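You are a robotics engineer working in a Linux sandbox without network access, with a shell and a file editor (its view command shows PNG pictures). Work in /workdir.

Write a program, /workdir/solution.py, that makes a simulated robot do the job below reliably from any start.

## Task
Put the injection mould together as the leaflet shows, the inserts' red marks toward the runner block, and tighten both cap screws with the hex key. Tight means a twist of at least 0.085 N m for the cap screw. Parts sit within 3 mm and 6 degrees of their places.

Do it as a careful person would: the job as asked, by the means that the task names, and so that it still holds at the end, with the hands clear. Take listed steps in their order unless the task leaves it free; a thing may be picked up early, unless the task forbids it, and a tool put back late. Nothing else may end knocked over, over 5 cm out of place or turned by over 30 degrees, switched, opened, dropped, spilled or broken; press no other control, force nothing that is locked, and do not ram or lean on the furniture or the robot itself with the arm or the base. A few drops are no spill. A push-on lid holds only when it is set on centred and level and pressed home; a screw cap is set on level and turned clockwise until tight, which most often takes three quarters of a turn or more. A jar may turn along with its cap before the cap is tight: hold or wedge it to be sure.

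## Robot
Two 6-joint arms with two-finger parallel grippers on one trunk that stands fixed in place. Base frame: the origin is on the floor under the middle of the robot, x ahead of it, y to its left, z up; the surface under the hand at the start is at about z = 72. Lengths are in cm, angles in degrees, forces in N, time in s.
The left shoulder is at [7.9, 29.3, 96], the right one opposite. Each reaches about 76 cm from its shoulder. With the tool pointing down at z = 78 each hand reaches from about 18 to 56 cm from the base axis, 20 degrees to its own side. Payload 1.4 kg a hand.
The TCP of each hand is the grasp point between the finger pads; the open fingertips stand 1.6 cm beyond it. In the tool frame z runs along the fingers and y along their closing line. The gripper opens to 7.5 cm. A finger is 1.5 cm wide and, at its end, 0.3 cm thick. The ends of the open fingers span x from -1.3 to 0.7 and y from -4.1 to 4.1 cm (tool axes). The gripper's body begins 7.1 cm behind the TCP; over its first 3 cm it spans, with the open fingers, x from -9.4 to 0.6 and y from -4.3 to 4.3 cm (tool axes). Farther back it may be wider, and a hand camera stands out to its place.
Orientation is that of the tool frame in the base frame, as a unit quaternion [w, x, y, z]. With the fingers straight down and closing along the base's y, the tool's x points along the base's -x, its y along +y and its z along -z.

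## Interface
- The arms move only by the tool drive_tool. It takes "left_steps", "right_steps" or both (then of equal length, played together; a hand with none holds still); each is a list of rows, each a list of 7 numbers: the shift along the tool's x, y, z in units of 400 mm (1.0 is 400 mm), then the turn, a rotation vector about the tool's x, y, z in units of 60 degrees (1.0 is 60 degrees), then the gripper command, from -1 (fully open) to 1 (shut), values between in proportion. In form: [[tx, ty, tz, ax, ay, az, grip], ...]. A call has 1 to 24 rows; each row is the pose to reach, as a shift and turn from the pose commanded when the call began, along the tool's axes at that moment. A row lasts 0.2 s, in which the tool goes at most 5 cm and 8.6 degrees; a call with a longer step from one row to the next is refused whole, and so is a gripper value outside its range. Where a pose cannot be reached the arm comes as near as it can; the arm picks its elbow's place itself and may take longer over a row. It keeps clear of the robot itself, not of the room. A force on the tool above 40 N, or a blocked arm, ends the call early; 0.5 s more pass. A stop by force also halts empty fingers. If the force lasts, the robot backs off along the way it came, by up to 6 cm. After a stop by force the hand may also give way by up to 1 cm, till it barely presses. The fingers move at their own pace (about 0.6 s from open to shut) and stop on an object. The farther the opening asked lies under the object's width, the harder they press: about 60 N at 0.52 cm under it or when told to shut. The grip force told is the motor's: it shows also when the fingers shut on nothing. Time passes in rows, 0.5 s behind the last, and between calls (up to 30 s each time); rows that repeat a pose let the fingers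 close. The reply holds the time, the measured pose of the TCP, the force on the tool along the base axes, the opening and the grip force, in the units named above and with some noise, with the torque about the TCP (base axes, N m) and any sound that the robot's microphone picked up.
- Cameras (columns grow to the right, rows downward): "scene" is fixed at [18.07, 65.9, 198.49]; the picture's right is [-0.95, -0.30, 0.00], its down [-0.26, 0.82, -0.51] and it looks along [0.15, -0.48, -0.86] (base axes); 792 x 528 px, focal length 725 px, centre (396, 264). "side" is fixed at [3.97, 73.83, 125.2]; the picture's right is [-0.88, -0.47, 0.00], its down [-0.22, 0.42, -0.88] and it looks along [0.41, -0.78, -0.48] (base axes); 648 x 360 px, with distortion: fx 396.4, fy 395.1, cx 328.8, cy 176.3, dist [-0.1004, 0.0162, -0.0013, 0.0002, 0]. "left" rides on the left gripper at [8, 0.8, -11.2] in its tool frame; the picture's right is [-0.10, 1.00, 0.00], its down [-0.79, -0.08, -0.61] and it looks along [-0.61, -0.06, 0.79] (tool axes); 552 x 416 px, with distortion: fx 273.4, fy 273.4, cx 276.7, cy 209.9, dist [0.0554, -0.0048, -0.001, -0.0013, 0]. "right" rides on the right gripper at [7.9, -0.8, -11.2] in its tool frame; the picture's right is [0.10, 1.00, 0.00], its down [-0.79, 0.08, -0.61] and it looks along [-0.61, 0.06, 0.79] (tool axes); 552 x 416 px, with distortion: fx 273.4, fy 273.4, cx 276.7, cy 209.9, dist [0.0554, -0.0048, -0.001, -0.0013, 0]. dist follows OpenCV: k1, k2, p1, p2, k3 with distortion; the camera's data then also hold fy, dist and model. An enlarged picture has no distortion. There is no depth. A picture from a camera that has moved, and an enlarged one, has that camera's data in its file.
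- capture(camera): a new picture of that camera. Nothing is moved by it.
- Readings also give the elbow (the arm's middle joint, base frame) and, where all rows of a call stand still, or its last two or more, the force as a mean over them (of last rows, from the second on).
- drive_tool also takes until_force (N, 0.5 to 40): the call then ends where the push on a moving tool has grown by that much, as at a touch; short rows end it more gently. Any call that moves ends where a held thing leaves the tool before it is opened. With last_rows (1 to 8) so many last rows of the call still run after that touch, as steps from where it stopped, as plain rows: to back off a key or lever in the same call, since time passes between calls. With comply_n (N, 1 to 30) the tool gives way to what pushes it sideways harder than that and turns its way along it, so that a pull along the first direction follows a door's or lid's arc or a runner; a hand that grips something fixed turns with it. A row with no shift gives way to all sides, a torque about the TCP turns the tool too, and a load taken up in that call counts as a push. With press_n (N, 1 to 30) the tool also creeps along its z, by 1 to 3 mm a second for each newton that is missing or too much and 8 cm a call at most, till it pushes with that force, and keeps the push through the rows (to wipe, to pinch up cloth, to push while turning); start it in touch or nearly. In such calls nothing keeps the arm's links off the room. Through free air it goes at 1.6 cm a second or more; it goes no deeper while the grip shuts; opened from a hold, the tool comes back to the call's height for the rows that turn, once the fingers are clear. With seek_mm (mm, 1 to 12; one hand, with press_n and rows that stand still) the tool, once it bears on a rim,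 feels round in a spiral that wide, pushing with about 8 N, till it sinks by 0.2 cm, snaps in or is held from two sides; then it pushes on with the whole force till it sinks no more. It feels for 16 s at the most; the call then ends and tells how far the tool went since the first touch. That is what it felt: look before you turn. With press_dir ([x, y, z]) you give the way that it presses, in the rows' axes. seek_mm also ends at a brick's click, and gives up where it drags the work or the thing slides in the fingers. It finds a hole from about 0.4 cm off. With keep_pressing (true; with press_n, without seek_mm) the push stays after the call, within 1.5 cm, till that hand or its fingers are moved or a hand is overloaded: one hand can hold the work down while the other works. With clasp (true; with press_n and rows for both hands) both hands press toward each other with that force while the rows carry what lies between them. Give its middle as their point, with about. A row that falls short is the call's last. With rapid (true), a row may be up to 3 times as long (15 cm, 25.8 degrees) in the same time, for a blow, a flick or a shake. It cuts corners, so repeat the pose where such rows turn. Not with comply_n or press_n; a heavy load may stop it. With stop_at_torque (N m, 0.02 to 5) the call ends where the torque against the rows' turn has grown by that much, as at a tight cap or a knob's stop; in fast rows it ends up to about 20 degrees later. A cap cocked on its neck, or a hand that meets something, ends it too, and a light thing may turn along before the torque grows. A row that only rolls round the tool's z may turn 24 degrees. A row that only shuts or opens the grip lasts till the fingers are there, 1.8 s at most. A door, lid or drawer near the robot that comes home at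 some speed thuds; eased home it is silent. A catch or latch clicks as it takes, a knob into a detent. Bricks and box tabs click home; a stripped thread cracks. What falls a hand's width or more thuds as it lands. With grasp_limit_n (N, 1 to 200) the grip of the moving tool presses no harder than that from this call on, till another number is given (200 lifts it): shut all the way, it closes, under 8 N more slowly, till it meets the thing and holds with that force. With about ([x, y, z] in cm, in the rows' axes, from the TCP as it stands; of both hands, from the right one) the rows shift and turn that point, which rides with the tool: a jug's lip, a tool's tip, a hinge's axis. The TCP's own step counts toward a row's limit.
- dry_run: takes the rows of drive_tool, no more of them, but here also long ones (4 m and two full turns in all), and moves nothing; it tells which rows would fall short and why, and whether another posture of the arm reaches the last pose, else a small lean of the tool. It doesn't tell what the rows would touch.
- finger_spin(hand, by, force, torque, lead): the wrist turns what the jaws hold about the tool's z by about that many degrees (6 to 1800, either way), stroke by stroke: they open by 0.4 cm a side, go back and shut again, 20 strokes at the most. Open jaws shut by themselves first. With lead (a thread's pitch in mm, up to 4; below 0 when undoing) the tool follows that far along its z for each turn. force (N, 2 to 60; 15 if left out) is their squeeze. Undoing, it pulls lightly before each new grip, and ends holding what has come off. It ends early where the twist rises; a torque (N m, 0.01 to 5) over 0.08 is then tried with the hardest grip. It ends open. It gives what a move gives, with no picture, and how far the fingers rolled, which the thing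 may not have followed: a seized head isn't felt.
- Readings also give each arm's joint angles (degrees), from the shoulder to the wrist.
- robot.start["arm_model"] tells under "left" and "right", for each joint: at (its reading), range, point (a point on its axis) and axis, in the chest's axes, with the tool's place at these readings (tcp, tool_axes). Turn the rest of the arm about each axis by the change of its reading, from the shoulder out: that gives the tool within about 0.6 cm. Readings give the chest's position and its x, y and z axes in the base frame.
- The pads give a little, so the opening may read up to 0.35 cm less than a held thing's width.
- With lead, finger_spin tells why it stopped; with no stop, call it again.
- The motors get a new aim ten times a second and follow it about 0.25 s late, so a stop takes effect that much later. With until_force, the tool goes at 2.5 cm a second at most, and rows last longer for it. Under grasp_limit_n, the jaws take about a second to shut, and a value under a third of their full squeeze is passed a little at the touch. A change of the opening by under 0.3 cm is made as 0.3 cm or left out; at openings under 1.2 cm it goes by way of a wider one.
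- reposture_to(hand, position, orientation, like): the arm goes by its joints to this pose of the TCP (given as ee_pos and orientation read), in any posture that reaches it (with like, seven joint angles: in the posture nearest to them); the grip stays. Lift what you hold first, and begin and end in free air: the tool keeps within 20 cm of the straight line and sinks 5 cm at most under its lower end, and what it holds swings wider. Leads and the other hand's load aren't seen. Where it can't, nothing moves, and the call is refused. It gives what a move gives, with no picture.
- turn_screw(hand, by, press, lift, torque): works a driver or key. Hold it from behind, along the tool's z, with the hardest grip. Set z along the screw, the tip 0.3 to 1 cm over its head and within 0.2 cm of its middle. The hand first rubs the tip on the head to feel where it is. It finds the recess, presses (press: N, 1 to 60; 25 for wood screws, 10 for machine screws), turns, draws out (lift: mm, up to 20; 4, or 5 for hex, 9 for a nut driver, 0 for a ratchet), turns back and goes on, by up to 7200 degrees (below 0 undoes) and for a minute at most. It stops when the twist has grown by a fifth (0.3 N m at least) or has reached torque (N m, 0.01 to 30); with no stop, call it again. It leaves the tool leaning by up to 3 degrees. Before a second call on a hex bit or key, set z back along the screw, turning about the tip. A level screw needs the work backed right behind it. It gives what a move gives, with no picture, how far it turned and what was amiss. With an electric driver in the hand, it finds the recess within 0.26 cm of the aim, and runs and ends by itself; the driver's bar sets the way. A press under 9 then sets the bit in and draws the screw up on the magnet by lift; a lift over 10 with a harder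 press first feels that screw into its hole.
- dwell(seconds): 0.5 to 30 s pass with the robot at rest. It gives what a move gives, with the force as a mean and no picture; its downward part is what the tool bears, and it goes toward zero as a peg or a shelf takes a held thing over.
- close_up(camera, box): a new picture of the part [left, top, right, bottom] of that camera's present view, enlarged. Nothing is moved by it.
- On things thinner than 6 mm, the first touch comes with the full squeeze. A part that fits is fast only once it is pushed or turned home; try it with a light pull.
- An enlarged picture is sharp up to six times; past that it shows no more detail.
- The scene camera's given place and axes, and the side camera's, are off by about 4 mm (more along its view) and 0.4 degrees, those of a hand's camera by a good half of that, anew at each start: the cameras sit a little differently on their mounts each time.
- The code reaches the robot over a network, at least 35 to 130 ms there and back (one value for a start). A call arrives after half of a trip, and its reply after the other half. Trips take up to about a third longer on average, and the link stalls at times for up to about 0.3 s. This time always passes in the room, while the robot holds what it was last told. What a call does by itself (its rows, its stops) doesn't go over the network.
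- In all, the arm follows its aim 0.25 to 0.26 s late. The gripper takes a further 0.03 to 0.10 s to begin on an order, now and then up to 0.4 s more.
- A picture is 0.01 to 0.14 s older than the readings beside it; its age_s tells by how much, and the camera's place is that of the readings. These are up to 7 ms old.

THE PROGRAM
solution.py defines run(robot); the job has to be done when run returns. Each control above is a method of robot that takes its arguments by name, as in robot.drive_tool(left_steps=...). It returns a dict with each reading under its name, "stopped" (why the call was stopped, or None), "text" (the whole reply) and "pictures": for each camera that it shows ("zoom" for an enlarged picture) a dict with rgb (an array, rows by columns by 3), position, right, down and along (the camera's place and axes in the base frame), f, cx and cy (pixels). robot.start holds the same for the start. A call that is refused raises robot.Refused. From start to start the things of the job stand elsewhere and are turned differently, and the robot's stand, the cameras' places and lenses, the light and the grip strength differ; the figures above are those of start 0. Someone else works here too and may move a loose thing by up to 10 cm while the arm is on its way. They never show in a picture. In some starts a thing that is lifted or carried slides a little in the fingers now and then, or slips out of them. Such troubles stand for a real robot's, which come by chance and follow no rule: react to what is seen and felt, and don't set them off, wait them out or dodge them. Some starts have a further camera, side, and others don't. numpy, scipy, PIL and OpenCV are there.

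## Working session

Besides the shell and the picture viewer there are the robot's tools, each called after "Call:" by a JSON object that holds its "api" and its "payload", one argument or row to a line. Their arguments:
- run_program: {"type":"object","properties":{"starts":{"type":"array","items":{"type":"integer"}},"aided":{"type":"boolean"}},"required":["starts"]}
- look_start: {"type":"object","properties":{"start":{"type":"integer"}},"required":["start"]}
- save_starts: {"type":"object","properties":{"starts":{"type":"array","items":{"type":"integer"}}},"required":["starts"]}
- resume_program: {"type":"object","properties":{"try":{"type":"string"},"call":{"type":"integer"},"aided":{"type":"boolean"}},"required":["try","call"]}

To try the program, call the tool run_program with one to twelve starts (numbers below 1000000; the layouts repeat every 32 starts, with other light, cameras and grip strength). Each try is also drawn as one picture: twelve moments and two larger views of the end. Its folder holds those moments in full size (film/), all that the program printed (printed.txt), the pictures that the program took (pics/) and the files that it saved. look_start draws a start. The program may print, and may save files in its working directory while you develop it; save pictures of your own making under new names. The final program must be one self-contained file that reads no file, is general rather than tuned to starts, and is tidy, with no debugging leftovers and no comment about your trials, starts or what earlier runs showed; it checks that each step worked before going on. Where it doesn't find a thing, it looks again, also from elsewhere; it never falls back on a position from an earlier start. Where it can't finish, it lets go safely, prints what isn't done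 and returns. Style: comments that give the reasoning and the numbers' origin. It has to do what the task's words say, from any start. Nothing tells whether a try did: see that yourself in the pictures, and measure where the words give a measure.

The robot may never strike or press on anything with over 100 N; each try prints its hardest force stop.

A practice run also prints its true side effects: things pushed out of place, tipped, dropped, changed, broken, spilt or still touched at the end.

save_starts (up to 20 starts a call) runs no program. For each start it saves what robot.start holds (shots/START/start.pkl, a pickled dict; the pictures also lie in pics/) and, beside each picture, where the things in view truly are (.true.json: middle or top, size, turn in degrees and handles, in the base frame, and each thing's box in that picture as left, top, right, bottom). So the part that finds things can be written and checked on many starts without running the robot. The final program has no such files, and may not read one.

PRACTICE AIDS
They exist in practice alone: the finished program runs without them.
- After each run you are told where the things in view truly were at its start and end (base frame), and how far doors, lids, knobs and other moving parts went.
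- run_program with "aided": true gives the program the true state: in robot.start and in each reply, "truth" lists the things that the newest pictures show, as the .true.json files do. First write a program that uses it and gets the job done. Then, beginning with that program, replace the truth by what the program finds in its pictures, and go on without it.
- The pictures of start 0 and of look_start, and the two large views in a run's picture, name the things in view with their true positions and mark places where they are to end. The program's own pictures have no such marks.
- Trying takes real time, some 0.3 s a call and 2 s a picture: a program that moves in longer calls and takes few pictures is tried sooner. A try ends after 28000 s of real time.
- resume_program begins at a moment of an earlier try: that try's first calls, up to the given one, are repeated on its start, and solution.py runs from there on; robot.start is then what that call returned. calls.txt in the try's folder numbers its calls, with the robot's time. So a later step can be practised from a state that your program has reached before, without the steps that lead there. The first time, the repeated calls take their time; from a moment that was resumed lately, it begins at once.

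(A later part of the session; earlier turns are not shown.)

Call:
{"api": "resume_program", "payload": {
  "try": "041_start5",
  "call": 1629,
  "aided": true
}}

```text
start 5: the program ran to its end; ended at 3221 s after 739 calls; force stops 0; side effects: none; picture: runs/042_start5/film.png
truly, at the start (base frame, cm): guide pillar middle [54.0, 14.5, 76.0], turned -90.0 degrees; guide pillar middle [54.0, 10.0, 76.0], turned -90.0 degrees; guide pillar middle [54.0, 5.5, 76.0], turned -90.0 degrees; guide pillar middle [54.0, 1.0, 76.0], turned -90.0 degrees; brass sprue pin middle [46.5, 0.6, 74.9], turned -90.0 degrees; runner block middle [61.2, 4.4, 74.0], turned -175.0 degrees; cavity insert middle [44.8, 25.7, 73.2], turned -156.0 degrees; cavity insert middle [38.7, -3.1, 74.0], turned 173.0 degrees; core pin middle [30.1, 18.1, 74.1], turned 93.0 degrees; core pin middle [60.9, -10.7, 74.1], turned 80.0 degrees; core pin middle [50.5, 12.9, 73.2], turned 98.0 degrees; core pin middle [60.8, -20.1, 74.1], turned -66.0 degrees; mould plate middle [56.4, -48.3, 73.5], turned -88.0 degrees; sprue bush middle [37.0, -55.0, 75.4], turned -90.0 degrees; locating ring middle [31.1, -44.1, 73.3], turned 102.0 degrees; cap screw middle [35.5, -39.4, 73.2], turned 171.0 degrees
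truly, at the end (base frame, cm): guide pillar middle [43.0, -33.5, 76.2], turned 105.0 degrees; guide pillar middle [46.2, -15.5, 76.2], turned -140.0 degrees; guide pillar middle [43.0, -15.5, 76.2], turned -105.0 degrees; guide pillar middle [46.2, -33.5, 76.2], turned -121.0 degrees; runner block middle [44.6, -24.5, 75.6], turned 90.0 degrees; cavity insert middle [44.6, -20.9, 75.6], turned 90.0 degrees; cavity insert middle [44.6, -28.1, 75.6], turned -90.0 degrees; core pin middle [43.8, -20.2, 76.7], turned 118.0 degrees; core pin middle [45.5, -20.2, 76.7], turned 20.0 degrees; mould plate middle [44.6, -24.4, 77.5], turned -90.0 degrees; sprue bush middle [44.5, -24.4, 78.2], turned -14.0 degrees; locating ring middle [44.6, -24.4, 78.7], turned -135.0 degrees; cap screw middle [44.6, -17.5, 76.9], turned 125.0 degrees; cap screw middle [44.6, -31.5, 76.9], turned 63.0 degrees; hex key middle [45.5, -53.4, 74.4], turned -89.0 degrees; mould bolster middle [44.6, -24.5, 74.2], turned -90.0 degrees
 ["the fingers didn't close on the hex key", "the hex key didn't stay as it was laid", "the hex key isn't held as it should be", "the hex key isn't held as it should be", "the hex key isn't held as it should be", "the hex key isn't held as it should be", "the hex key isn't held as it should be", "the hex key isn't held as it should be", "the hex key isn't held as it should be", 'The mould is together, and both cap screws are tight.'] 17
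```

```bash
cd /workdir; grep -v certainty runs/042_start5/log.txt | grep -E "^(PRINT|PLAN|===|> (take|lay|work)|FLATS)" | cut -c1-170 | head -70; grep -v certainty runs/042_start5/log.txt | grep -B8 -m2 "isn't held" | cut -c1-130
```

```text
=== STEP 20 tightening a cap screw t 2163.1 call 1523 cpu 1
PLAN hex key [  1.34 -30.52   2.38] [('right', 19, 29, (2.34, 1.74), array([ -0.67, -24.23,   1.57]), 'skew')]
> take hex key
PRINT the fingers didn't close on the hex key
PLAN hex key [ -0.71 -30.12   1.65] [('right', 2, 44, (2.34, 2.34), array([-6.99, 15.31,  0.27]), ''), ('right', 5, 18, (2.34, 2.34), array([ -0.67, -24.23,   1.57]), '')
> take hex key
> lay_down
PRINT the hex key didn't stay as it was laid
PLAN hex key [-11.85  14.03  -0.07] [('left', 4, 10, (1.24, 2.34), array([-5.68, 22.99,  0.27]), ''), ('right', 6, 35, (2.34, 2.34), array([ -0.67, -24.23,   1.57]), '')]
> take hex key
PRINT the hex key isn't held as it should be
> lay_down
PRINT the hex key isn't held as it should be
PLAN hex key [-8.82 32.42  0.27] [('left', 3, 18, (2.34, 2.34), array([-5.68, 22.99,  0.27]), ''), ('right', 6, 35, (2.34, 2.34), array([ -0.67, -24.23,   1.57]), '')]
> take hex key
PRINT the hex key isn't held as it should be
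> lay_down
PRINT the hex key isn't held as it should be
PLAN hex key [-12.39  12.43   0.35] [('right', 4, 2, (2.34, 2.34), array([-11.  ,  17.63,   0.27]), ''), ('right', 6, 35, (2.34, 2.34), array([ -0.67, -24.23,   1.57]), '
> take hex key
PRINT the hex key isn't held as it should be
> lay_down
PRINT the hex key isn't held as it should be
PLAN hex key [-10.1   11.35   0.07] [('right', 3, 18, (1.74, 2.34), array([-11.  ,  17.63,   0.27]), ''), ('right', 6, 35, (2.34, 2.34), array([ -0.67, -24.23,   1.57]), 
> take hex key
PRINT the hex key isn't held as it should be
> lay_down
PRINT the hex key isn't held as it should be
PLAN hex key [-10.79  11.39   0.27] [('right', 5, 18, (2.34, 2.34), array([-11.  ,  17.63,   0.27]), ''), ('right', 6, 35, (2.34, 2.34), array([ -0.67, -24.23,   1.57]), 
> take hex key
PRINT the hex key isn't held as it should be
> lay_down
PRINT the hex key isn't held as it should be
PLAN hex key [-10.16  11.72  -0.29] [('right', 1, 45, (1.24, 2.34), array([-11.  ,  17.63,   0.27]), ''), ('right', 6, 35, (2.34, 2.34), array([ -0.67, -24.23,   1.57]), 
> take hex key
> lay_down
PLAN hex key [-9.53 12.63  0.21] [('right', 6, 36, (2.34, 2.34), array([ -0.67, -24.23,   1.57]), '')]
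> take hex key
PRINT the fingers didn't close on the hex key
PLAN hex key [-9.45 12.5  -0.15] [('right', 4, 7, (2.34, 2.34), array([-11.  ,  17.63,   0.27]), 'skew'), ('right', 6, 35, (2.34, 2.34), array([ -0.67, -24.23,   1.57]), 
> take hex key
PRINT the fingers didn't close on the hex key
PLAN hex key [-9.57 12.38  0.27] [('right', 5, 18, (2.34, 2.34), array([ -0.67, -24.23,   1.57]), '')]
> take hex key
PRINT the hex key isn't held as it should be
> lay_down
PRINT the hex key isn't held as it should be
PLAN hex key [-10.24  11.8   -0.13] [('right', 19, 18, (1.74, 1.74), array([ -0.67, -24.23,   1.57]), '')]
> take hex key
> lay_down
FLATS [-0.01  6.94  2.31] 21.45430311744964 [([44.6, -17.5, 76.9], 142.0), ([44.6, -31.5, 76.9], 63.0)]
> take hex key
> work_key cap screw
> lay_down
FLATS [-0.01  6.99  2.31] 5.72011784760516 [([44.6, -17.5, 76.9], 125.0), ([44.6, -31.5, 76.9], 63.0)]
=== STEP 21 laying the hex key on its rests t 3216.7 call 2261 cpu 205
PRINT The mould is together, and both cap screws are tight.
  track #217 hex key True 0.82/193 [-0.01  0.08  0.15 -0.93  0.09  1.29]
    follow 5 [ 0.06 -3.9  -1.31  5.21 -0.01 -0.06] err [ 0.04  0.17 -0.14  0.41  0.   -0.04] tip [-0.03  0.14 -0.1 ]
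  track #218 hex key False 0.82/193 [0. 0. 0. 0. 0. 0.]
  track #219 hex key False 0.82/193 [0. 0. 0. 0. 0. 0.]
  track #220 hex key False 0.82/193 [0. 0. 0. 0. 0. 0.]
  track #221 hex key False 0.82/193 [0. 0. 0. 0. 0. 0.]
  track #222 hex key False 0.82/193 [0. 0. 0. 0. 0. 0.]
  track #223 hex key False 0.82/193 [0. 0. 0. 0. 0. 0.]
PRINT the hex key isn't held as it should be
--
    follow 16 [27.1  -9.32 25.49 -8.41  0.09 94.04] err [ 0.02  0.02  0.04 -0.46  0.02  0.26] tip [ 0.14 -0.09 -0.06]
  look #224 left t=2333.3 ok=True 255/256 [-0.09 -0.13  0.13 -0.17 -0.29 -0.14]
  track #225 hex key False 0.82/193 [0. 0. 0. 0. 0. 0.]
  track #226 hex key False 0.82/193 [0. 0. 0. 0. 0. 0.]
  track #227 hex key False 0.82/193 [0. 0. 0. 0. 0. 0.]
  track #228 hex key False 0.82/193 [0. 0. 0. 0. 0. 0.]
  track #229 hex key False 0.82/193 [0. 0. 0. 0. 0. 0.]
  track #230 hex key False 0.82/193 [0. 0. 0. 0. 0. 0.]
PRINT the hex key isn't held as it should be
```

```bash
cd /workdir; grep -v certainty runs/042_start5/log.txt | grep -B2 -E "^PRINT" | grep -oE "#[0-9]+|PRINT.*" | tr '\n' ' ' | cut -c1-1500; echo; grep -v certainty runs/042_start5/log.txt | grep -A22 -m1 "^PLAN" | cut -c1-140
```

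```text
#93 PRINT the fingers didn't close on the hex key #167 #168 PRINT the hex key didn't stay as it was laid #222 #223 PRINT the hex key isn't held as it should be #229 #230 PRINT the hex key isn't held as it should be #265 #266 PRINT the hex key isn't held as it should be #272 #273 PRINT the hex key isn't held as it should be #312 #313 PRINT the hex key isn't held as it should be #319 #320 PRINT the hex key isn't held as it should be #377 #378 PRINT the hex key isn't held as it should be #384 #385 PRINT the hex key isn't held as it should be #428 #429 PRINT the hex key isn't held as it should be #435 #436 PRINT the hex key isn't held as it should be #569 PRINT the fingers didn't close on the hex key #680 PRINT the fingers didn't close on the hex key #998 #999 PRINT the hex key isn't held as it should be #1005 #1006 PRINT the hex key isn't held as it should be PRINT The mould is together, and both cap screws are tight. 

PLAN hex key [  1.34 -30.52   2.38] [('right', 19, 29, (2.34, 1.74), array([ -0.67, -24.23,   1.57]), 'skew')]
> take hex key
    follow 15 [  3.08 -13.35  58.82 -72.32  -9.36   9.84] err [-0.07 -0.05  0.14  0.18  0.06  0.27] tip [-0.13  0.02 -0.07]
  look #89 right t=2207.2 ok=True 253/256 [ 0.03 -0.   -0.06  0.1  -0.07 -0.05]
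  track #90 hex key True 0.77/166 [-0.14 -0.79 -0.32 -7.19  1.76  1.72]
    follow 4 [  4.03   3.83   2.92 -10.33  -8.34  -2.53] err [-0.01 -0.26  0.22  0.25  0.16 -0.17] tip [-0.14  0.07  0.  ]
  track #91 hex key True 0.68/177 [-0.13  0.06 -0.08  0.79  1.73 -0.05]
    follow 4 [-2.82 -2.62 -3.23  9.21  7.39  1.35] err [ 0.01  0.22  0.1  -0.42 -0.29  0.25] tip [-0.01 -0.07 -0.08]
  track #92 hex key True 0.72/184 [-0.03  0.03  0.19 -0.16 -0.   -0.1 ]
    follow 6 [-0.32  5.62  0.48 -6.    0.4  -0.04] err [ 0.   -0.23  0.3  -0.1   0.29  0.04] tip [-0.05  0.1   0.02]
  track #93 hex key True 0.72/205 [ 0.01  0.   -0.07 -0.15  0.07 -0.14]
PRINT the fingers didn't close on the hex key
> recover hex key
    follow 5 [ 0.03 -6.67 -0.61  7.29 -0.02 -0.03] err [-0.06 -0.04 -0.17  0.02  0.   -0.07] tip [ 0.08 -0.08  0.1 ]
  look #94 right t=2218.3 ok=True 264/268 [-0.04 -0.04 -0.    0.02 -0.04 -0.12]
  track #95 hex key True 0.76/133 [ 0.07 -0.1  -0.07 -0.24  0.35  0.53]
  track #96 hex key True 0.76/176 [-0.    0.01 -0.02  0.11  0.   -0.26]
  track #97 hex key True 0.82/122 [-0.13 -0.13  0.16  1.7   3.96  0.77]
  track #98 hex key True 0.82/165 [ 0.06 -0.03 -0.02 -0.55 -0.51 -0.16]
  track #99 hex key True 0.93/98 [-0.29  0.26  0.05  4.32  2.97 -1.04]
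  track #100 hex key True 0.62/180 [ 0.17 -0.27  0.05 -4.35 -1.57 -0.13]
  track #101 hex key True 0.60/122 [ 0.01  0.12 -0.34  2.63  0.01  0.44]
  track #102 hex key True 0.73/181 [-0.01 -0.13  0.2  -1.61  1.7   0.2 ]
```

```bash
cd /workdir && ls && wc -l src/*.py && cat solution.py && ls dev
```

```text
dev
p
pics
runs
shots
solution.py
src
start0
    13 src/00_head.py
   226 src/10_geometry.py
   167 src/20_shapes.py
   151 src/25_kinds.py
   241 src/30_vision.py
   291 src/40_arm.py
    91 src/45_room.py
   110 src/47_plan.py
   135 src/50_bench.py
   381 src/55_finding.py
   262 src/60_handling.py
   168 src/65_screws.py
   202 src/70_job.py
  2438 total
import sys
sys.path.insert(0,'/workdir/dev')
import rec
rec.trace('take','lay_down','seat','line_up','try_rim','press_down','recover','search','second_look','put_aside','seen_in_mould','twirl','work_key')
def prep(b):
    k=b.first(rec.KEY);k.T=None;k.lost=True
def run(robot): rec.dev_run(robot,'041_start5','19',most=900,prep=prep)
__pycache__
build.py
c1.py
c2.py
c3.py
c4.py
ed.py
exp.py
fitw.py
fk0.py
h1.py
h2.py
k1.py
k2.py
k3.py
k4.py
k5.py
kin.py
lag.py
lag2.py
lag3.py
lib.py
m1.py
m2.py
m3.py
m4.py
m5.py
par.py
rec.py
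rep.sh
replay.py
sh.py
t_plan.py
util.py
why.py
```

```bash
cd /workdir && cat src/60_handling.py
```

```text
# ---------------------------------------------------------------- taking a part and putting it somewhere

def raised(T, rise=HOVER):
    return shift(0, 0, rise) @ T


def slide(arm, T, step=0.6):
    # Friction and sag leave the hand within 0.7 cm. To go on from farther off could drag the mould along.
    arm.arrive(arm.line(T, step), 1.3)


def rise(arm, height=HOVER):
    slide(arm, raised(arm.tool(), height), 0.8)


def close_in(arm, T, locate, sideways, height):
    """Brings the pads to their place at T(), looking again after every step."""
    lag, blocked, stuck, floor = np.zeros(3), 0, 0, arm.floor.copy()
    for count in range(14):
        # Joints that break loose in jumps could go to and fro for ever, so it gets less particular.
        miss, before, ease = arm.miss(T(), PADS), arm.q, 1 + max(count - 2, 0) / 4
        if blocked < 2 and (abs(miss[2]) > min(height * ease, 0.5) or norm(miss[:2]) > 0.5 or abs(miss[3]) > 5):
            target = shift(lag) @ T()
            slide(arm, target)
            lag = np.clip(0.5 * lag + 0.6 * arm.miss(target, PADS)[:3], -0.3, 0.3) / ease
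            blocked += miss[2] < -height and arm.tool()[2, 3] > arm.tool(before)[2, 3] - 0.04     # a fingertip is on the table
        elif stuck < 3 and arm.nudge(miss[[0, 1, 3]], arm.sweep(PADS)[[0, 1, 3]], (min(sideways * ease, 0.3), 2.0)):
            stuck = stuck + 1 if np.abs(arm.q - before)[3:].max() < 0.04 else 0
        else:
            break
        locate()
    if stuck > 1:        # what held the wrist was not its own friction
        arm.floor = floor
    if norm(arm.miss(T(), PADS)[:3]) > 0.6:
        raise Setback(f"the {arm.name} hand doesn't get to its place")


def reach_round(bench, part, move):
    """Puts the open fingers round a part. It is measured anew after every step of the hand."""
    arm, G = move.arm, move.approach
    part.T = move.begin
    arm.set_grip(move.opening[0])
    bench.go(arm, raised(part.T @ G))
    bench.look(arm)

    def locate(doubt=0.15):
        # A picture tells little of distance and tilt. So that these can't drift, each fit begins with the tilt
        # that the part was found with, and where its line of sight passes closest by the place that it was found at.
        middle, turned = at(move.begin, part.kind.middle), rotvec(part.T[:3, :3] @ move.begin[:3, :3].T) * Z
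        off, sight, tie = part.middle() - middle, part.middle() - arm.camera()[:3, 3], weights(0.3, 0.3, 0.1)
        part.T = shift(off - sight * (sight @ tie @ off) / (sight @ tie @ sight)) @ turn_about(middle, rot(turned)) @ move.begin
        view = arm.picture(part.points(), 3.3 * doubt + 0.5)
        if not any(bench.track(view, part, resting_doubt(part, d, 12 * d, 0.1)) for d in (doubt, 2 * doubt)):
            if view.hidden(part.points(), bench.fixtures[1:] + bench.lying_about(part)).mean() < 0.7:
                raise Setback(f"the {part.kind.name} isn't where it was")
            bench.look(arm)      # behind another thing, it is reached by the station's marks
        return view
    if not marks_agree(locate(0.3), part):
        raise Setback(f"the {part.kind.name} lies another way round")
    # First to where the fingertips are just over the part, then down round it.
    over = part.points()[:, 2].max() + 0.45 - at(part.T @ G, [(0.6, 0, 1.6), (-0.5, 0, 1.6)])[:, 2].min()
    close_in(arm, lambda: raised(part.T @ G, over), locate, 0.15, 0.4)
    close_in(arm, lambda: part.T @ G, locate, 0.12, 0.13)


def check_hold(bench, arm):
    """Makes sure that the part is still in the fingers, and finds out whether it has slid. A long one's foot is enough."""
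    kind = arm.held.kind
    view = arm.picture(at(arm.tool() @ arm.grasp, kind.points[kind.points[:, 2] < 5]), 1.2)
    if not bench.measure_grasp(arm, view, (-0.5, 0.5, -1, 1)):
        raise Setback(f"the {kind.name} isn't held as it should be")


def take(bench, part, move):
    arm, G = move.arm, move.grasp.G
    reach_round(bench, part, move)
    arm.set_grip(0)
    if not 0.95 * move.grasp.width - 0.35 < arm.opening < move.grasp.width + 0.2:      # pads and fingers give
        raise Setback(f"the fingers didn't close on the {part.kind.name}")
    # Closing centres the part and turns it square to the pads; the rest stays as it was seen.
    off = twist(inv(shift(PADS)) @ inv(arm.tool()) @ part.T @ G @ shift(PADS)) * (1, 0, 1, 0, 1, 0)
    arm.held, arm.held_width, arm.slipped = part, arm.opening, False
    arm.grasp = arm.gripped = shift(PADS) @ from_twist(off) @ inv(shift(PADS)) @ inv(G)
    rise(arm)
    check_hold(bench, arm)


def watch(bench, arm):
    """A picture that shows both the held part and what is under it."""
    points = at(arm.tool() @ arm.grasp, arm.held.kind.points)
    bench.measure_grasp(arm, bench.look(arm, np.r_[points, points - Z], 3.0))


def line_up(bench, arm, T, within):
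    """Brings the held part to where the shoulder alone will lower it onto T, and tells how far that
    is. On a straight way down the joints break loose one after another, and the part strays by
    2 or 3 mm; a single joint's arc is slanted, but sure."""
    lag, touch, stuck, floor = np.zeros(3), 0.0, 0, arm.floor.copy()
    for _ in range(18):
        foot, held, before = arm.grasp[:3, 3], arm.held, arm.q
        sweep, miss = arm.sweep(foot), arm.miss(T @ inv(arm.grasp), foot)
        slant = sweep[:3, 1] / sweep[2, 1]
        landing = np.array([[1, 0, -slant[0], 0], [0, 1, -slant[1], 0], [0, 0, 0, 1]])
        gap = held.points()[:, 2].min() - T[2, 3] - touch
        if stuck > 2 and gap < 0.45:      # the wrist doesn't budge: the part is lower than it seems, and touches
            touch, gap, stuck, arm.floor = touch + gap, 0, 0, floor.copy()
        if gap < 0.2:
            back_off(arm, 0.5 - gap)
        elif gap > 1.05 or norm((landing @ miss)[:2]) > 0.6 or angle_between(held.T[:3, 2], T[:3, 2]) > 2.5:
            target = shift((0.6 + touch) * slant + lag) @ T @ inv(arm.grasp)
            if gap < 0.6:
                back_off(arm, 0.9 - gap)
            slide(arm, target)
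            lag = 0.5 * lag + 0.6 * arm.miss(target, foot)[:3]
        elif arm.nudge(landing @ miss, landing @ sweep, within):
            stuck = stuck + 1 if np.abs(arm.q - before)[3:].max() < 0.04 else 0
        else:
            break
        watch(bench, arm)
    return -miss[2] - touch


def shaken(arm, aims, size, roll=0.0):
    """The aims with a circling of the wrist laid over them, by so many degrees more than its friction."""
    phase = np.arange(len(aims))[:, None] * np.pi / 4 - (0, np.pi / 2, 0)
    circling = np.clip(1.42 * np.cos(phase * (1, 1, 1.5)), -1, 1) * (arm.friction()[3:] + np.c_[size]) * (1, 1, roll)
    return aims + np.pad(circling, ((0, 0), (3, 0)))


def shoulder_aims(arm, rise):
    """Aims with which the shoulder alone raises the fingertips so far."""
    step = rise / arm.sweep(PADS)[2, 1]
    return arm.q + np.outer(np.sign(step) * arm.friction()[1] + step * np.array([0.3, 0.6, 1, 1]), np.eye(6)[1])


def dip(arm, gap, force):
    """Aims that lower the held part across a gap by the shoulder alone, and press it down lightly."""
    aims = shoulder_aims(arm, -gap - 0.1)
    aims[-1] -= force * arm.sweep(arm.grasp[:3, 3])[2] / RAD / 100 * SOFTNESS * (0, 1, 1, 1, 1, 0)
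    return aims


def try_rim(arm, gap, roll):
    """Sets the held part on a rim. The wrist then circles more and more, so that the part slides
    round till it drops in, and the arm follows it down a little."""
    aims = dip(arm, gap, 2.0)
    lower = aims[-1] + arm.joints(raised(arm.tool(), -0.7)) - arm.q
    lower[2] += np.sign(lower[2] - aims[-1, 2]) * arm.friction()[2]
    circles = np.r_[np.tile(aims[-1], (16, 1)), np.linspace(aims[-1], lower, 8)]
    arm.drive([*aims, *shaken(arm, circles, np.r_[np.linspace(0.1, 0.8, 16), np.full(8, 0.3)], roll), lower])


def back_off(arm, height):
    """Up by the shoulder alone. It breaks loose in steps of some millimetres, or not at once."""
    begin = arm.tool()[2, 3]
    for more in (0, 0.15, 0.3, 0.5):
        left = height - (arm.tool()[2, 3] - begin)
        if left > 0.4 * height:
            arm.drive(shoulder_aims(arm, left + more))


def press_down(arm, T, roll):
    """Lowers the held part along its guide to a little under T, shaking it so that it can't wedge."""
    path = arm.line(raised(T, -0.5) @ inv(arm.grasp), 0.2)
    aims = np.r_[path, np.tile(path[-1], (6, 1))] + np.sign(path[-1] - arm.q) * arm.friction() * (0, 1, 1, 0, 0, 0)
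    arm.drive([*shaken(arm, aims, np.full(len(aims), 0.1), roll), aims[-1]])


def let_go(arm, opening):
    part, arm.held = arm.held, None
    part.T = arm.tool() @ arm.grasp
    arm.drive([arm.q])
    arm.set_grip(opening)
    rise(arm)


def seat(bench, arm, goal, rims):
    """Lowers the held part into its place, past the rims: the heights over that place at which it can catch."""
    part, rims = arm.held, list(rims)
    top, roll = rims[-1], 0.0 if part.kind.round else 1.0
    within = (0.05, 3.0 if part.kind.round or part.kind is KEY else min(0.35, 2.5 / part.kind.radius))
    misses, presses, error, aside = 0, 0, np.zeros(3), np.zeros(3)
    watch(bench, arm)
    while misses < 7:
        if rims:
            target = raised(goal, rims[0])
            try_rim(arm, line_up(bench, arm, shift(error + aside) @ target, within), roll)
            watch(bench, arm)
            off = part.T[:3, 3] - target[:3, 3]
            if off[2] - error[2] < -min(0.4, 0.6 * rims[0]):
                rims, aside = rims[1:], np.zeros(3)
                continue
            # It rests on the rim, so its height is known: what the picture says beyond that is an error, for the
            # most part along the line of sight. The next try aims against the miss, and a little round about.
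            sight = unit(part.T[:3, 3] - arm.camera()[:3, 3])
            error = (Z - sight * (1, 1, 0)) * np.clip(off[2], -0.3, min(0.15 * (misses + 1), 0.5))
            missed, misses = (off - error - aside) * (1, 1, 0), misses + 1
            aside = -0.5 * unit(missed) * min(norm(missed), 0.2) + 0.06 * (misses > 1) * (rot(110 * misses * Z) @ X)
        elif part.T[2, 3] - goal[2, 3] - error[2] < (0.1, 0.2, 0.3, top - 0.45)[presses]:
            return
        elif presses < 3:
            press_down(arm, goal, roll)
            presses += 1
            watch(bench, arm)
        else:
            rise(arm, 1.5)
            rims, misses, presses = [top], misses + 1, 0
            watch(bench, arm)
    raise Setback(f"the {part.kind.name} doesn't go in")


def seen_seated(bench, view, part, goal, doubt):
    """Fits a part that is in the mould. It can't be deeper than its seat, whatever the picture says."""
    seen = bench.track(view, part, doubt) and marks_agree(view, part)
    part.T = raised(part.T, np.clip(goal[2, 3] - part.T[2, 3], 0, 0.3))
    return seen


def fit_in(bench, move, rims):
    arm, part = move.arm, move.arm.held
    bench.go(arm, raised(move.end, rims[0] + 2) @ inv(arm.grasp))
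    check_hold(bench, arm)
    bench.look_at_mould(arm)
    seat(bench, arm, bench.in_mould(move.end), rims)
    let_go(arm, move.opening[1])
    bench.look_at_mould(arm)
    part.T = goal = bench.in_mould(raised(move.end, -part.kind.drop))
    seen = seen_seated(bench, bench.look(arm, part.points(), 1.5), part, goal, spread(0.04, 0.04, 0.2, 0.5, 0.5, 0.7))
    if not seen or norm(part.T[:3, 3] - goal[:3, 3]) > 0.25:
        raise Setback(f"the {part.kind.name} isn't in its place")


def lay_down(bench, move):
    arm, part = move.arm, move.arm.held
    bench.go(arm, raised(move.end) @ inv(arm.grasp))
    bench.look(arm)
    check_hold(bench, arm)
    slide(arm, raised(move.end, 0.3) @ inv(arm.grasp))
    bench.look(arm)
    now, then = (at(T, part.kind.points)[:, 2].min() for T in (arm.tool() @ arm.grasp, move.end))
    arm.drive(dip(arm, now - then, 1.5))
    let_go(arm, move.opening[1])
    part.T = shift(*(part.T[:2, 3] - move.end[:2, 3]), 0) @ move.end
    bench.look(arm)
    view = arm.picture(part.points())
    if not bench.track(view, part, resting_doubt(part, 0.2, 4)) or part.match < 0.65 or not marks_agree(view, part):
        raise Setback(f"the {part.kind.name} didn't stay as it was laid")


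def put_aside(bench, move):
    """Lays the held part down on the mat, wherever the grasp that it is in allows."""
    arm, part = move.arm, move.arm.held
    if move.grasp in WORKING_GRASPS:
        return lay_down(bench, move)
    places = stopovers(bench, part, 8) + ([] if part.kind.homes else [move.begin])
    poses = (np.reshape(places, (-1, 1, 4, 4)) @ part.kind.turns).reshape(-1, 4, 4)
    costs, around = pose_costs(arm, poses @ move.grasp.G), Surroundings(bench, arm)
    for k in np.argsort(costs)[:60]:
        cramped, opening = hand_room(around, poses[k] @ move.grasp.G, move.grasp.width)
        if costs[k] + cramped < NEVER:
            return lay_down(bench, Move(arm, move.grasp, move.begin, poses[k], (opening, opening), False))
    raise Setback(f"there is no room for laying the {part.kind.name} down")
```

```bash
cd /workdir && cat src/55_finding.py
```

```text
# ---------------------------------------------------------------- finding the station and the parts

TABLE_AREA = ((-19.5, 24.0), (-56.0, 54.0))     # where a loose part can be, in front of the leaflet
DIRECTIONS = 8


class Evidence:
    """For each pixel and each direction, how much speaks for an edge there that nothing known explains."""

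    def __init__(self, view, level, outlined=(), covered=()):
        self.view, self.level = view, level
        angles = np.arange(DIRECTIONS) * np.pi / DIRECTIONS
        across = (edge_response(view, level) @ np.float32([np.cos(angles), np.sin(angles)])) ** 2
        known = np.zeros(across.shape[:2], np.uint8)
        for body in outlined:
            for u, v in self.pixels(Outline(view, body, [], most=3000).uv):
                cv2.circle(known, (int(u), int(v)), 3, 1, -1)
        for body, T in [(b, b.T) for b in covered] + [(b, view.T @ b.T) for b in view.hiders]:
            for solid in body.shape.solids:
                if at(inv(view.T) @ T, solid.corners)[:, 2].min() > 1:
                    hull = cv2.convexHull(self.pixels(view.project(at(T, solid.corners))))
                    cv2.polylines(cv2.fillConvexPoly(known, hull, 1), [hull], True, 1, 7)
        across[known > 0] = 0
        self.across = cv2.dilate(across, np.ones((3, 3)))
        # An edge of a shape gains where the picture has one, and loses where the picture is plain.
        gain = np.where(known[..., None] > 0, -0.1, self.across - 0.35).transpose(2, 0, 1)
        self.border = 60
        self.gain = np.pad(gain, ((0, 0), (self.border,) * 2, (self.border,) * 2), constant_values=-0.1).astype(np.float32)

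    def pixels(self, uv):
        return np.round((uv + 0.5) / self.level - 0.5).astype(np.int32)

    def has_corners(self, points, reach):
        """Whether edges of two directions lie within reach (cm) of each point: a shadow's or a table's edge has one."""
        found = []
        for point, (u, v) in zip(points, self.pixels(self.view.project(points))):
            n = int(reach * self.view.scale(point) / self.level)
            best = self.across[max(v - n, 0):v + n + 1, max(u - n, 0):u + n + 1].max((0, 1), initial=0)
            found.append(np.minimum(best, np.roll(best, DIRECTIONS // 2)).max() > 0.42)
        return np.array(found, bool)

    def scores(self, shape, poses, reach):
        """How well a shape fits at each pose, shifted across the view by up to reach (cm); and those shifted poses."""
        view, eye, middle = self.view, self.view.T[:3, 3], poses[:, :3, 3].mean(0)
        eyes = np.einsum("hji,hj->hi", poses[:, :3, :3], eye - poses[:, :3, 3])
        edges = np.array([visible_edges(shape, tuple(e)) for e in np.round(6 * unit(eyes)).tolist()])
        local = inv(view.T) @ poses
        begin, end = (view.pixels((p @ local[:, :3, :3].transpose(0, 2, 1) + local[:, None, :3, 3]).reshape(-1, 3))
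                      for p in (edges[..., :3], edges[..., :3] + edges[..., 3:]))
        along, scale = end - begin, view.scale(middle)
        direction = np.round(np.arctan2(-along[:, 0], along[:, 1]) / np.pi * DIRECTIONS).astype(int) % DIRECTIONS
        n = min(int(reach * scale / self.level / 2) + 1, self.border // 4)
        _, rows, columns = self.gain.shape
        u, v = np.clip(self.pixels(begin) + self.border, 2 * n, (columns - 1 - 2 * n, rows - 1 - 2 * n)).T
        shifts = 2 * np.array(list(itertools.product(range(-n, n + 1), repeat=2)))
        index = ((direction * rows + v) * columns + u).astype(np.int32)[:, None] + (shifts @ (1, columns)).astype(np.int32)
        length = (np.linalg.norm(along, axis=1) / scale).astype(np.float32).reshape(len(poses), 1, -1)
        total = (length @ self.gain.take(index).reshape(len(poses), -1, len(shifts)))[:, 0]
        moved = poses.copy()
        moved[:, :3, 3] = view.on_level(view.project(middle) + self.level * shifts, middle[2])[total.argmax(1)] - middle + poses[:, :3, 3]
        return total.max(1), moved


@functools.lru_cache(None)
def visible_edges(shape, toward):
    """Sixty-four pieces (beginning, extent) of the edges that a shape shows to a far eye."""
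    eye = 30 * unit(toward)
    edges = shape.seen_from(eye)
    edges = edges[::max(1, len(edges) // 400)] * np.r_[np.ones(10), max(1, len(edges) // 400)]
    for solid in shape.solids:
        edges = edges[~solid.hides(edges[:, :3], eye, -0.04)]
    way = np.cumsum(edges[:, 10])
    picked = edges[np.searchsorted(way, (np.arange(64) + 0.5) / 64 * way[-1])]
    return np.c_[picked[:, :3], picked[:, 3:6] * way[-1] / 64]


def find_station(bench):
    """Looks for the bolster with the right hand's camera, and takes the station's frame from it."""
    arm = bench.arms[1]
    for y, lean in ((-16, 15), (-8, 22), (-26, 8)):
        bench.travel(arm, joints_for(arm.side, pose(rot(-lean * Y) @ DOWN, (33, y, 97))))
        view = arm.picture()
        evidence, found = Evidence(view, 2), []
        grid = np.array([(x, y, 0) for x in range(-15, 16, 3) for y in range(-24, 25, 3)], float)
        for spot in grid[view.inside(view.project(grid), 20)]:
            poses = np.array([pose(rot(yaw * Z), spot) for yaw in range(-24, 25, 3)])
            scores, poses = evidence.scores(bench.bolster.shape, poses, 1.8)
            found.append((scores.max(), poses[scores.argmax()]))
        for _, T in sorted(found, key=lambda f: -f[0])[:3]:
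            view.T = inv(T) @ arm.camera()
            good, share, information = align(view, bench.fixtures, spread(0.7, 0.7, 1, 2, 2, 2), [], camera=True)
            if good > 150 and share > 0.65:
                # How much of the turn is the station's and how much the arm's error is left to the filter.
                arm.base = shift(view.T[:3, 3] - arm.camera()[:3, 3]) @ arm.base
                arm.correct(view.T, information, *arm.camera_doubt())
                bench.arms[0].base = arm.base
                return
    raise Setback("the bolster is nowhere to be seen")


def support(bench, points):
    """The height of what lies under each point: the table, the mat, or the top of what is fixed on it."""
    level = np.full(len(points), TABLE)
    for body in bench.fixtures + [p for p in bench.parts if p.fitted and not p.kind.round]:
        for solid in body.shape.solids:
            corners = at(body.T, solid.corners)
            over = ((points[:, :2] > corners[:, :2].min(0)) & (points[:, :2] < corners[:, :2].max(0))).all(1)
            level[over] = np.maximum(level[over], corners[:, 2].max())
    return level


def way_off_mat(point, reach):
    """The direction across the mat's edge, if that is within reach of the point."""
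    beyond = np.array([MAT_X[0] - point[0], point[0] - MAT_X[1], MAT_Y[0] - point[1], point[1] - MAT_Y[1]])
    return (-X, X, -Y, Y)[beyond.argmax()] if abs(beyond.max()) < reach else None


def ways_to_lie(part, spot):
    """A part across the mat's edge is tilted, a pin there maybe against it. Only one that was lost can have fallen."""
    kind = part.kind
    lies, outward = np.r_[kind.lies, kind.fallen[:None if part.lost else 0]], way_off_mat(spot, min(kind.radius, 6) + 1)
    if outward is None:
        return lies
    tilts = (0, 4, 8, 13) if kind is PLATE else (-16, 0, 9, 18, 30) if kind.radius < 2 else (0, 9, 18)
    return np.concatenate([turn(tilt * np.cross(Z, outward)) @ lies for tilt in tilts])


def best_unlike(kind, scores, poses, count):
    """The best-scored poses, no two of them turned alike."""
    found = []
    for _ in range(count):
        best = scores.argmax()
        found.append((scores[best], kind, poses[best]))
        alike = np.einsum("hij,sij->hs", poses[:, :3, :3], (poses[best] @ kind.turns)[:, :3, :3]).max(1) > 2.92
        scores = np.where(alike, -np.inf, scores)
    return found


def guesses(evidence, parts, spot, reach, count=1):
    """The likeliest (score, kind, pose) of a part that is seen against this spot of the ground."""
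    eye, found = evidence.view.T[:3, 3], []
    for kind, part in parts.items():
        poses = ways_to_lie(part, spot)
        middles = poses[:, :3, :3] @ kind.middle
        poses[:, :3, 3] = spot + np.outer(middles[:, 2] + poses[:, 2, 3], (eye - spot) / (eye - spot)[2]) - middles
        found += best_unlike(kind, *evidence.scores(kind.shape, poses, reach), count)
    return sorted(found, key=lambda f: -f[0])


def resting_doubt(part, sideways, turned, upward=0.05):
    """How unsure a lying part's pose is: it stays on what it rests on, and that is level except at the mat's edge."""
    tilted = 0.8 if way_off_mat(part.middle(), part.kind.radius) is None and not part.has_fallen() else max(0.8, turned / 1.5)
    return carried(spread(sideways, sideways, upward, tilted, tilted, turned), inv(part.T) @ shift(part.middle()))


def settle(bench, part, way):
    """Moves a part that was seen along a line till it rests on something. Where all
    under it is level, it can only lie in one of its kind's ways, and is set so."""
    kind = part.kind
    for _ in range(3):
        skin = at(part.T, kind.skin)
        level = support(bench, skin)
        part.T = shift(way / way[2] * (level - skin[:, 2]).max()) @ part.T
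        up = kind.ups[(kind.ups @ part.T[2, :3]).argmax()]
        if kind.round:      # it may have rolled by any angle
            up = np.r_[unit(part.T[2, :2]) * norm(up[:2]), up[2]]
        if np.ptp(level) < 0.1 and angle_between(up, part.T[2, :3]) < 9 and not (kind.round and part.has_fallen()):
            part.T = part.T @ turn_about(kind.middle, swing(up, part.T[2, :3]))


def colours(view, points):
    return view.sample(view.project(points)[None])[0] + 5


def has_its_colours(view, part):
    """Copper and brass are warm; pins, screws and key nearly black, and so is the ring unless it mirrors the light.
    Steel is grey, though its sides may mirror the mat's green."""
    inside = np.concatenate([s.centre + k * (s.corners - s.centre) for s in part.shape.solids for k in (0.2, 0.5, 0.8)])
    red, green, blue = colours(view, at(part.T, inside)).T
    warm = np.median(red / blue) > 1.35
    if warm or part.kind in (BRASS, RUNNER):
        return warm and part.kind in (BRASS, RUNNER)
    dark = np.median(red + green + blue) < 2.1 * np.median(view.rgb[::8, ::8])
    grey = (green < 0.57 * (red + blue)).mean() > 0.25 or part.shape.polished
    return dark if part.kind in (CORE, SCREW, KEY) else grey or dark and part.kind is RING


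def marks_agree(view, part):
    """Whether an insert's red marks show where its pose has them, and nowhere if it has them turned away."""
    if part.kind is not INSERT:
        return True
    marks = at(part.T, [(-1.9, y, 2.42) for y in (-1.3, -1, -0.7, 0.7, 1, 1.3)])
    facing = unit(view.T[:3, 3] - marks.mean(0)) @ part.T[:3, 2]
    if facing < 0:
        red, green, _ = colours(view, at(part.T, list(itertools.product(*[np.linspace(-2, 2, 21)] * 2, np.linspace(0.1, 2.3, 8))))).T
        return (red > 1.4 * green).mean() < 0.002
    marks = marks[view.inside(view.project(marks)) & ~view.hidden(marks, [])]
    return facing < 0.3 or len(marks) < 3 or np.median(colours(view, marks) @ (1, -1.1, 0)) > 0


def certainty(bench, view, part):
    """The share of a fitted part's edges that the picture shows, lessened if one of its sides is
    wanting (a long straight edge would pass for a block) or if much of it is out of sight."""
    points = part.points()
    shown = (view.inside(view.project(points)) & ~view.hidden(points, bench.fixtures[1:] + bench.lying_about(part))).mean()
    likely = has_its_colours(view, part) and marks_agree(view, part) and (part.kind is not INSERT or part.T[2, 2] > 0.8 or part.lost)
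    return likely * min(part.match, view.outlines[0].weakest_side() + 0.35, shown + 0.3)


def sought(bench):
    """For each kind, a missing part that may lie loose."""
    return {p.kind: p for p in sorted(bench.missing(), key=lambda p: p.lost) if p.lost or not p.kind.homes}


def identify(bench, arm, points, least):
    """Settles in an enlarged picture which missing part lies about these points, and how.
    Tells whether something was seen there that is worth another look."""
    missing = sought(bench)
    for _ in range(2):
        view = arm.picture(points, 1.5)
        eye, middle = view.T[:3, 3], (points.min(0) + points.max(0)) / 2
        spot = view.on_level(view.project(middle), points[:, 2].min())[0]
        evidence = Evidence(view, max(1.0, view.scale(middle) / 15), bench.fixtures, bench.lying_about())
        fits = []
        for score, kind, T in guesses(evidence, missing, spot, 1.0, 8):
            part = missing[kind]
            part.T = T
            if score > 0 and len(fits) < 8 and has_its_colours(view, part) and bench.track(view, part, resting_doubt(part, 0.15, 4, 0.15)):
                settle(bench, part, eye - middle)
                if bench.track(view, part, resting_doubt(part, 0.05, 2)):
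                    fits.append(((part.match - 0.6 - 0.06 * part.has_fallen()) * part.length, certainty(bench, view, part), part, part.T))
            part.T = None
        if not fits:
            return False
        _, sure, part, T = max(fits, key=lambda f: (f[1] > least, f[0]))
        points = at(T, part.kind.points)
        if view.inside(view.project(points)).all():
            break
    if sure > least:
        part.T, part.only_view = T, None
        settle(bench, part, eye - middle)
        if way_off_mat(part.middle(), part.kind.radius + 0.7) is not None or part.lost:
            part.only_view = view
    return 0.4 < sure <= least


def in_plain_view(view, points, bodies=()):
    uv = view.project(points)
    near = np.linalg.norm(points - view.T[:3, 3], axis=1) < 42
    return near & view.inside(uv, 14) & (uv[:, 1] < 0.55 * view.height) & ~view.hidden(points, list(bodies))


def detect(bench, arm, view, least):
    """Finds what missing parts this picture shows: in their racks first, then lying loose. Returns the doubtful places."""
    for part in bench.missing():
        for T in part.kind.homes:
            points = at(T, part.kind.points)
            if in_plain_view(view, points).mean() > 0.9 and all(norm(p.middle() - at(T, part.kind.middle)) > 1 for p in bench.lying_about()):
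                part.T, near = T, arm.picture(points)
                if bench.track(near, part, spread(0.15, 0.15, 0.05, 1, 1, 1)) and part.match > least - 0.15 and has_its_colours(near, part):
                    break
                part.T = None
    missing = sought(bench)
    evidence = Evidence(view, 1, bench.fixtures, bench.lying_about() + [bench.leaflet])
    spots = table_grid(bench, 2.0)
    spots = spots[in_plain_view(view, spots) & ((spots[:, 2] <= 0) | any(p.lost for p in bench.missing()))]
    found = [g for spot in spots[evidence.has_corners(spots, 1.8)] for g in guesses(evidence, missing, spot, 1.1)]
    tried, doubtful = [], []
    for score, kind, T in sorted(found, key=lambda f: -f[0]):
        middle = at(T, kind.middle)
        if score < 0.6 or len(tried) > 9:
            break
        taken = any(min(s.clearance(at(inv(p.T), middle)) for s in p.shape.solids) < 0.8 for p in bench.lying_about())
        if (not taken and all(norm(middle - other) > 2 for other in tried)
                and any(p.kind is kind for p in bench.missing()) and has_its_colours(view, Part(kind, T))):
            tried.append(middle)
            if identify(bench, arm, at(T, kind.points), least):
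                doubtful.append(middle)
    return doubtful


def table_grid(bench, step):
    grid = np.array([(x, y, 0) for x in np.arange(*TABLE_AREA[0], step) for y in np.arange(*TABLE_AREA[1], step)])
    grid[:, 2] = support(bench, grid)
    return grid


def look_toward(bench, spot, variety, arms, unlike=None):
    """Takes a camera to where it has the spot 26 cm off and clear of the fingers, if possible with
    nothing in between and from another side than the eye `unlike`. Returns its arm, or None."""
    options, around = [], {arm: Surroundings(bench, arm, alone=True) for arm in arms}
    screens = Crowd([(s, b.T) for b in bench.fixtures[1:] + bench.lying_about() for s in b.shape.solids
                     if s.clearance(at(inv(b.T), spot)) > 0.3])
    for arm in arms:
        sight = at(arm.mount, 26 * unit([0, -0.42, 1]))
        poses = np.array([pose(R, spot - R @ sight) for R in
                          (rot(yaw * Z) @ rot(-lean * Y) @ DOWN for yaw in range(-120, 121, 15) for lean in (-12, 0, 12, 24, 36))])
        costs = pose_costs(arm, poses) + variety * bench.chance.random(len(poses)) + np.abs(arm.joints(poses) - arm.q).max(1) / 150
        ways = unit((poses @ arm.mount)[:, :3, 3] - spot)
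        costs += 6 * np.any([screens.clearance(spot + far * ways) < 0.1 for far in np.arange(0.5, 6, 0.5)], 0)
        if unlike is not None:
            costs += 60 * np.maximum(ways @ unit(unlike - spot) - 0.6, 0) ** 2
        options += [(cost, arm, T) for cost, T in zip(costs, poses) if cost < NEVER and T[2, 3] > 9]
    free = ((arm, T) for _, arm, T in sorted(options, key=lambda o: o[0]) if min(around[arm].room(arm.joints(T), arm.opening)) > 3)
    for arm, T in itertools.islice(free, 3):
        try:
            bench.go(arm, T)
            return arm
        except Setback as setback:
            print(setback)
    return None


def second_look(bench, part):
    """One picture doesn't tell whether a part is on the mat, beside it or tilted over its edge.
    A second one from another side does. If that shows no such part, it counts as lost."""
    kind, first, middle = part.kind, part.only_view, part.middle()
    sight = unit(middle - first.T[:3, 3])
    points = np.r_[part.points() + sight, part.points() - sight]
    for count in range(3):
        arm = look_toward(bench, middle, 2.5 * count, bench.arms, first.T[:3, 3])
        if arm is None or not bench.look(arm).located:
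            continue
        views, others = [first, arm.picture(points)], bench.lying_about(part)
        evidence = [Evidence(v, max(1.0, v.scale(middle) / 15), bench.fixtures, others) for v in views]
        turned = ways_to_lie(part, middle)
        turned[:, :3, 3] = middle - turned[:, :3, :3] @ kind.middle
        layers = [shift(depth * sight) @ turned for depth in np.arange(-1.2, 1.3, 0.3)]
        scores = np.concatenate([sum(e.scores(kind.shape, poses, 0.2)[0] for e in evidence) for poses in layers])
        fits = []
        for _, _, T in best_unlike(kind, scores, np.concatenate(layers), 6):
            part.T = T
            fit(views, [part], part, T, np.linalg.inv(resting_doubt(part, 0.3, 9, 0.3)), bench.fixtures + others, 14)
            T, sure, worth = part.T, [], 0
            for view in views:      # each camera's place is a little off, so each picture is judged by itself
                seen = bench.track(view, part, spread(0.05, 0.05, 0.05, 0.3, 0.3, 0.3))
                sure.append(certainty(bench, view, part) if seen else 0)
                part.T, worth = T, worth + (part.match - 0.5 - 0.06 * part.has_fallen()) * part.length
            if min(sure) > 0.6:
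                fits.append((worth, T))
        if fits:
            part.T, part.only_view = max(fits, key=lambda f: f[0])[1], None
            seen = part.T
            settle(bench, part, Z)
            if part.T[2, 3] > seen[2, 3] + 0.2:      # it doesn't rest on the mat's edge but leans against it
                part.T = seen
            return
    part.T, part.only_view, part.lost = None, None, True


def search(bench, enough, near, rounds=3):
    """Looks over the table, from a place outward, till enough() has been found. Each round
    looks from other sides, and is a little less particular."""
    def settled(last=False):
        if enough() or last:
            for part in bench.lying_about():
                if part.only_view is not None:
                    second_look(bench, part)
        return enough()
    cells = table_grid(bench, 3.0)
    neighbours = np.linalg.norm(cells[:, None] - cells, axis=2) < 9
    for count in range(rounds):
        unseen, doubtful, second_looks = np.ones(len(cells), bool), [], 0
        while (doubtful or unseen.any()) and not settled():
            again = bool(doubtful)
            if again:
                spot, second_looks = doubtful.pop(), second_looks + 1
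            else:
                worth = (neighbours @ unseen.astype(float)) * unseen * np.exp(-np.linalg.norm(cells - near, axis=1) / 20)
                spot = cells[worth.argmax()]
            unseen &= np.linalg.norm(cells - spot, axis=1) > 5
            arm = look_toward(bench, spot, 2.5 * (count + again), bench.arms)
            if arm is not None:
                view = bench.look(arm)
                doubtful += detect(bench, arm, view, 0.76 - 0.06 * count)
                doubtful = [d for k, d in enumerate(doubtful) if second_looks < 8 and all(norm(d - e) > 4 for e in doubtful[:k])
                            and not (again and norm(d - spot) < 4) and all(norm(d - p.middle()) > 2.5 for p in bench.lying_about())]
                unseen &= ~in_plain_view(view, cells + 0.5 * Z, bench.fixtures[1:] + bench.lying_about())
        for part in bench.missing():
            part.lost = True
    return settled(last=True)
```

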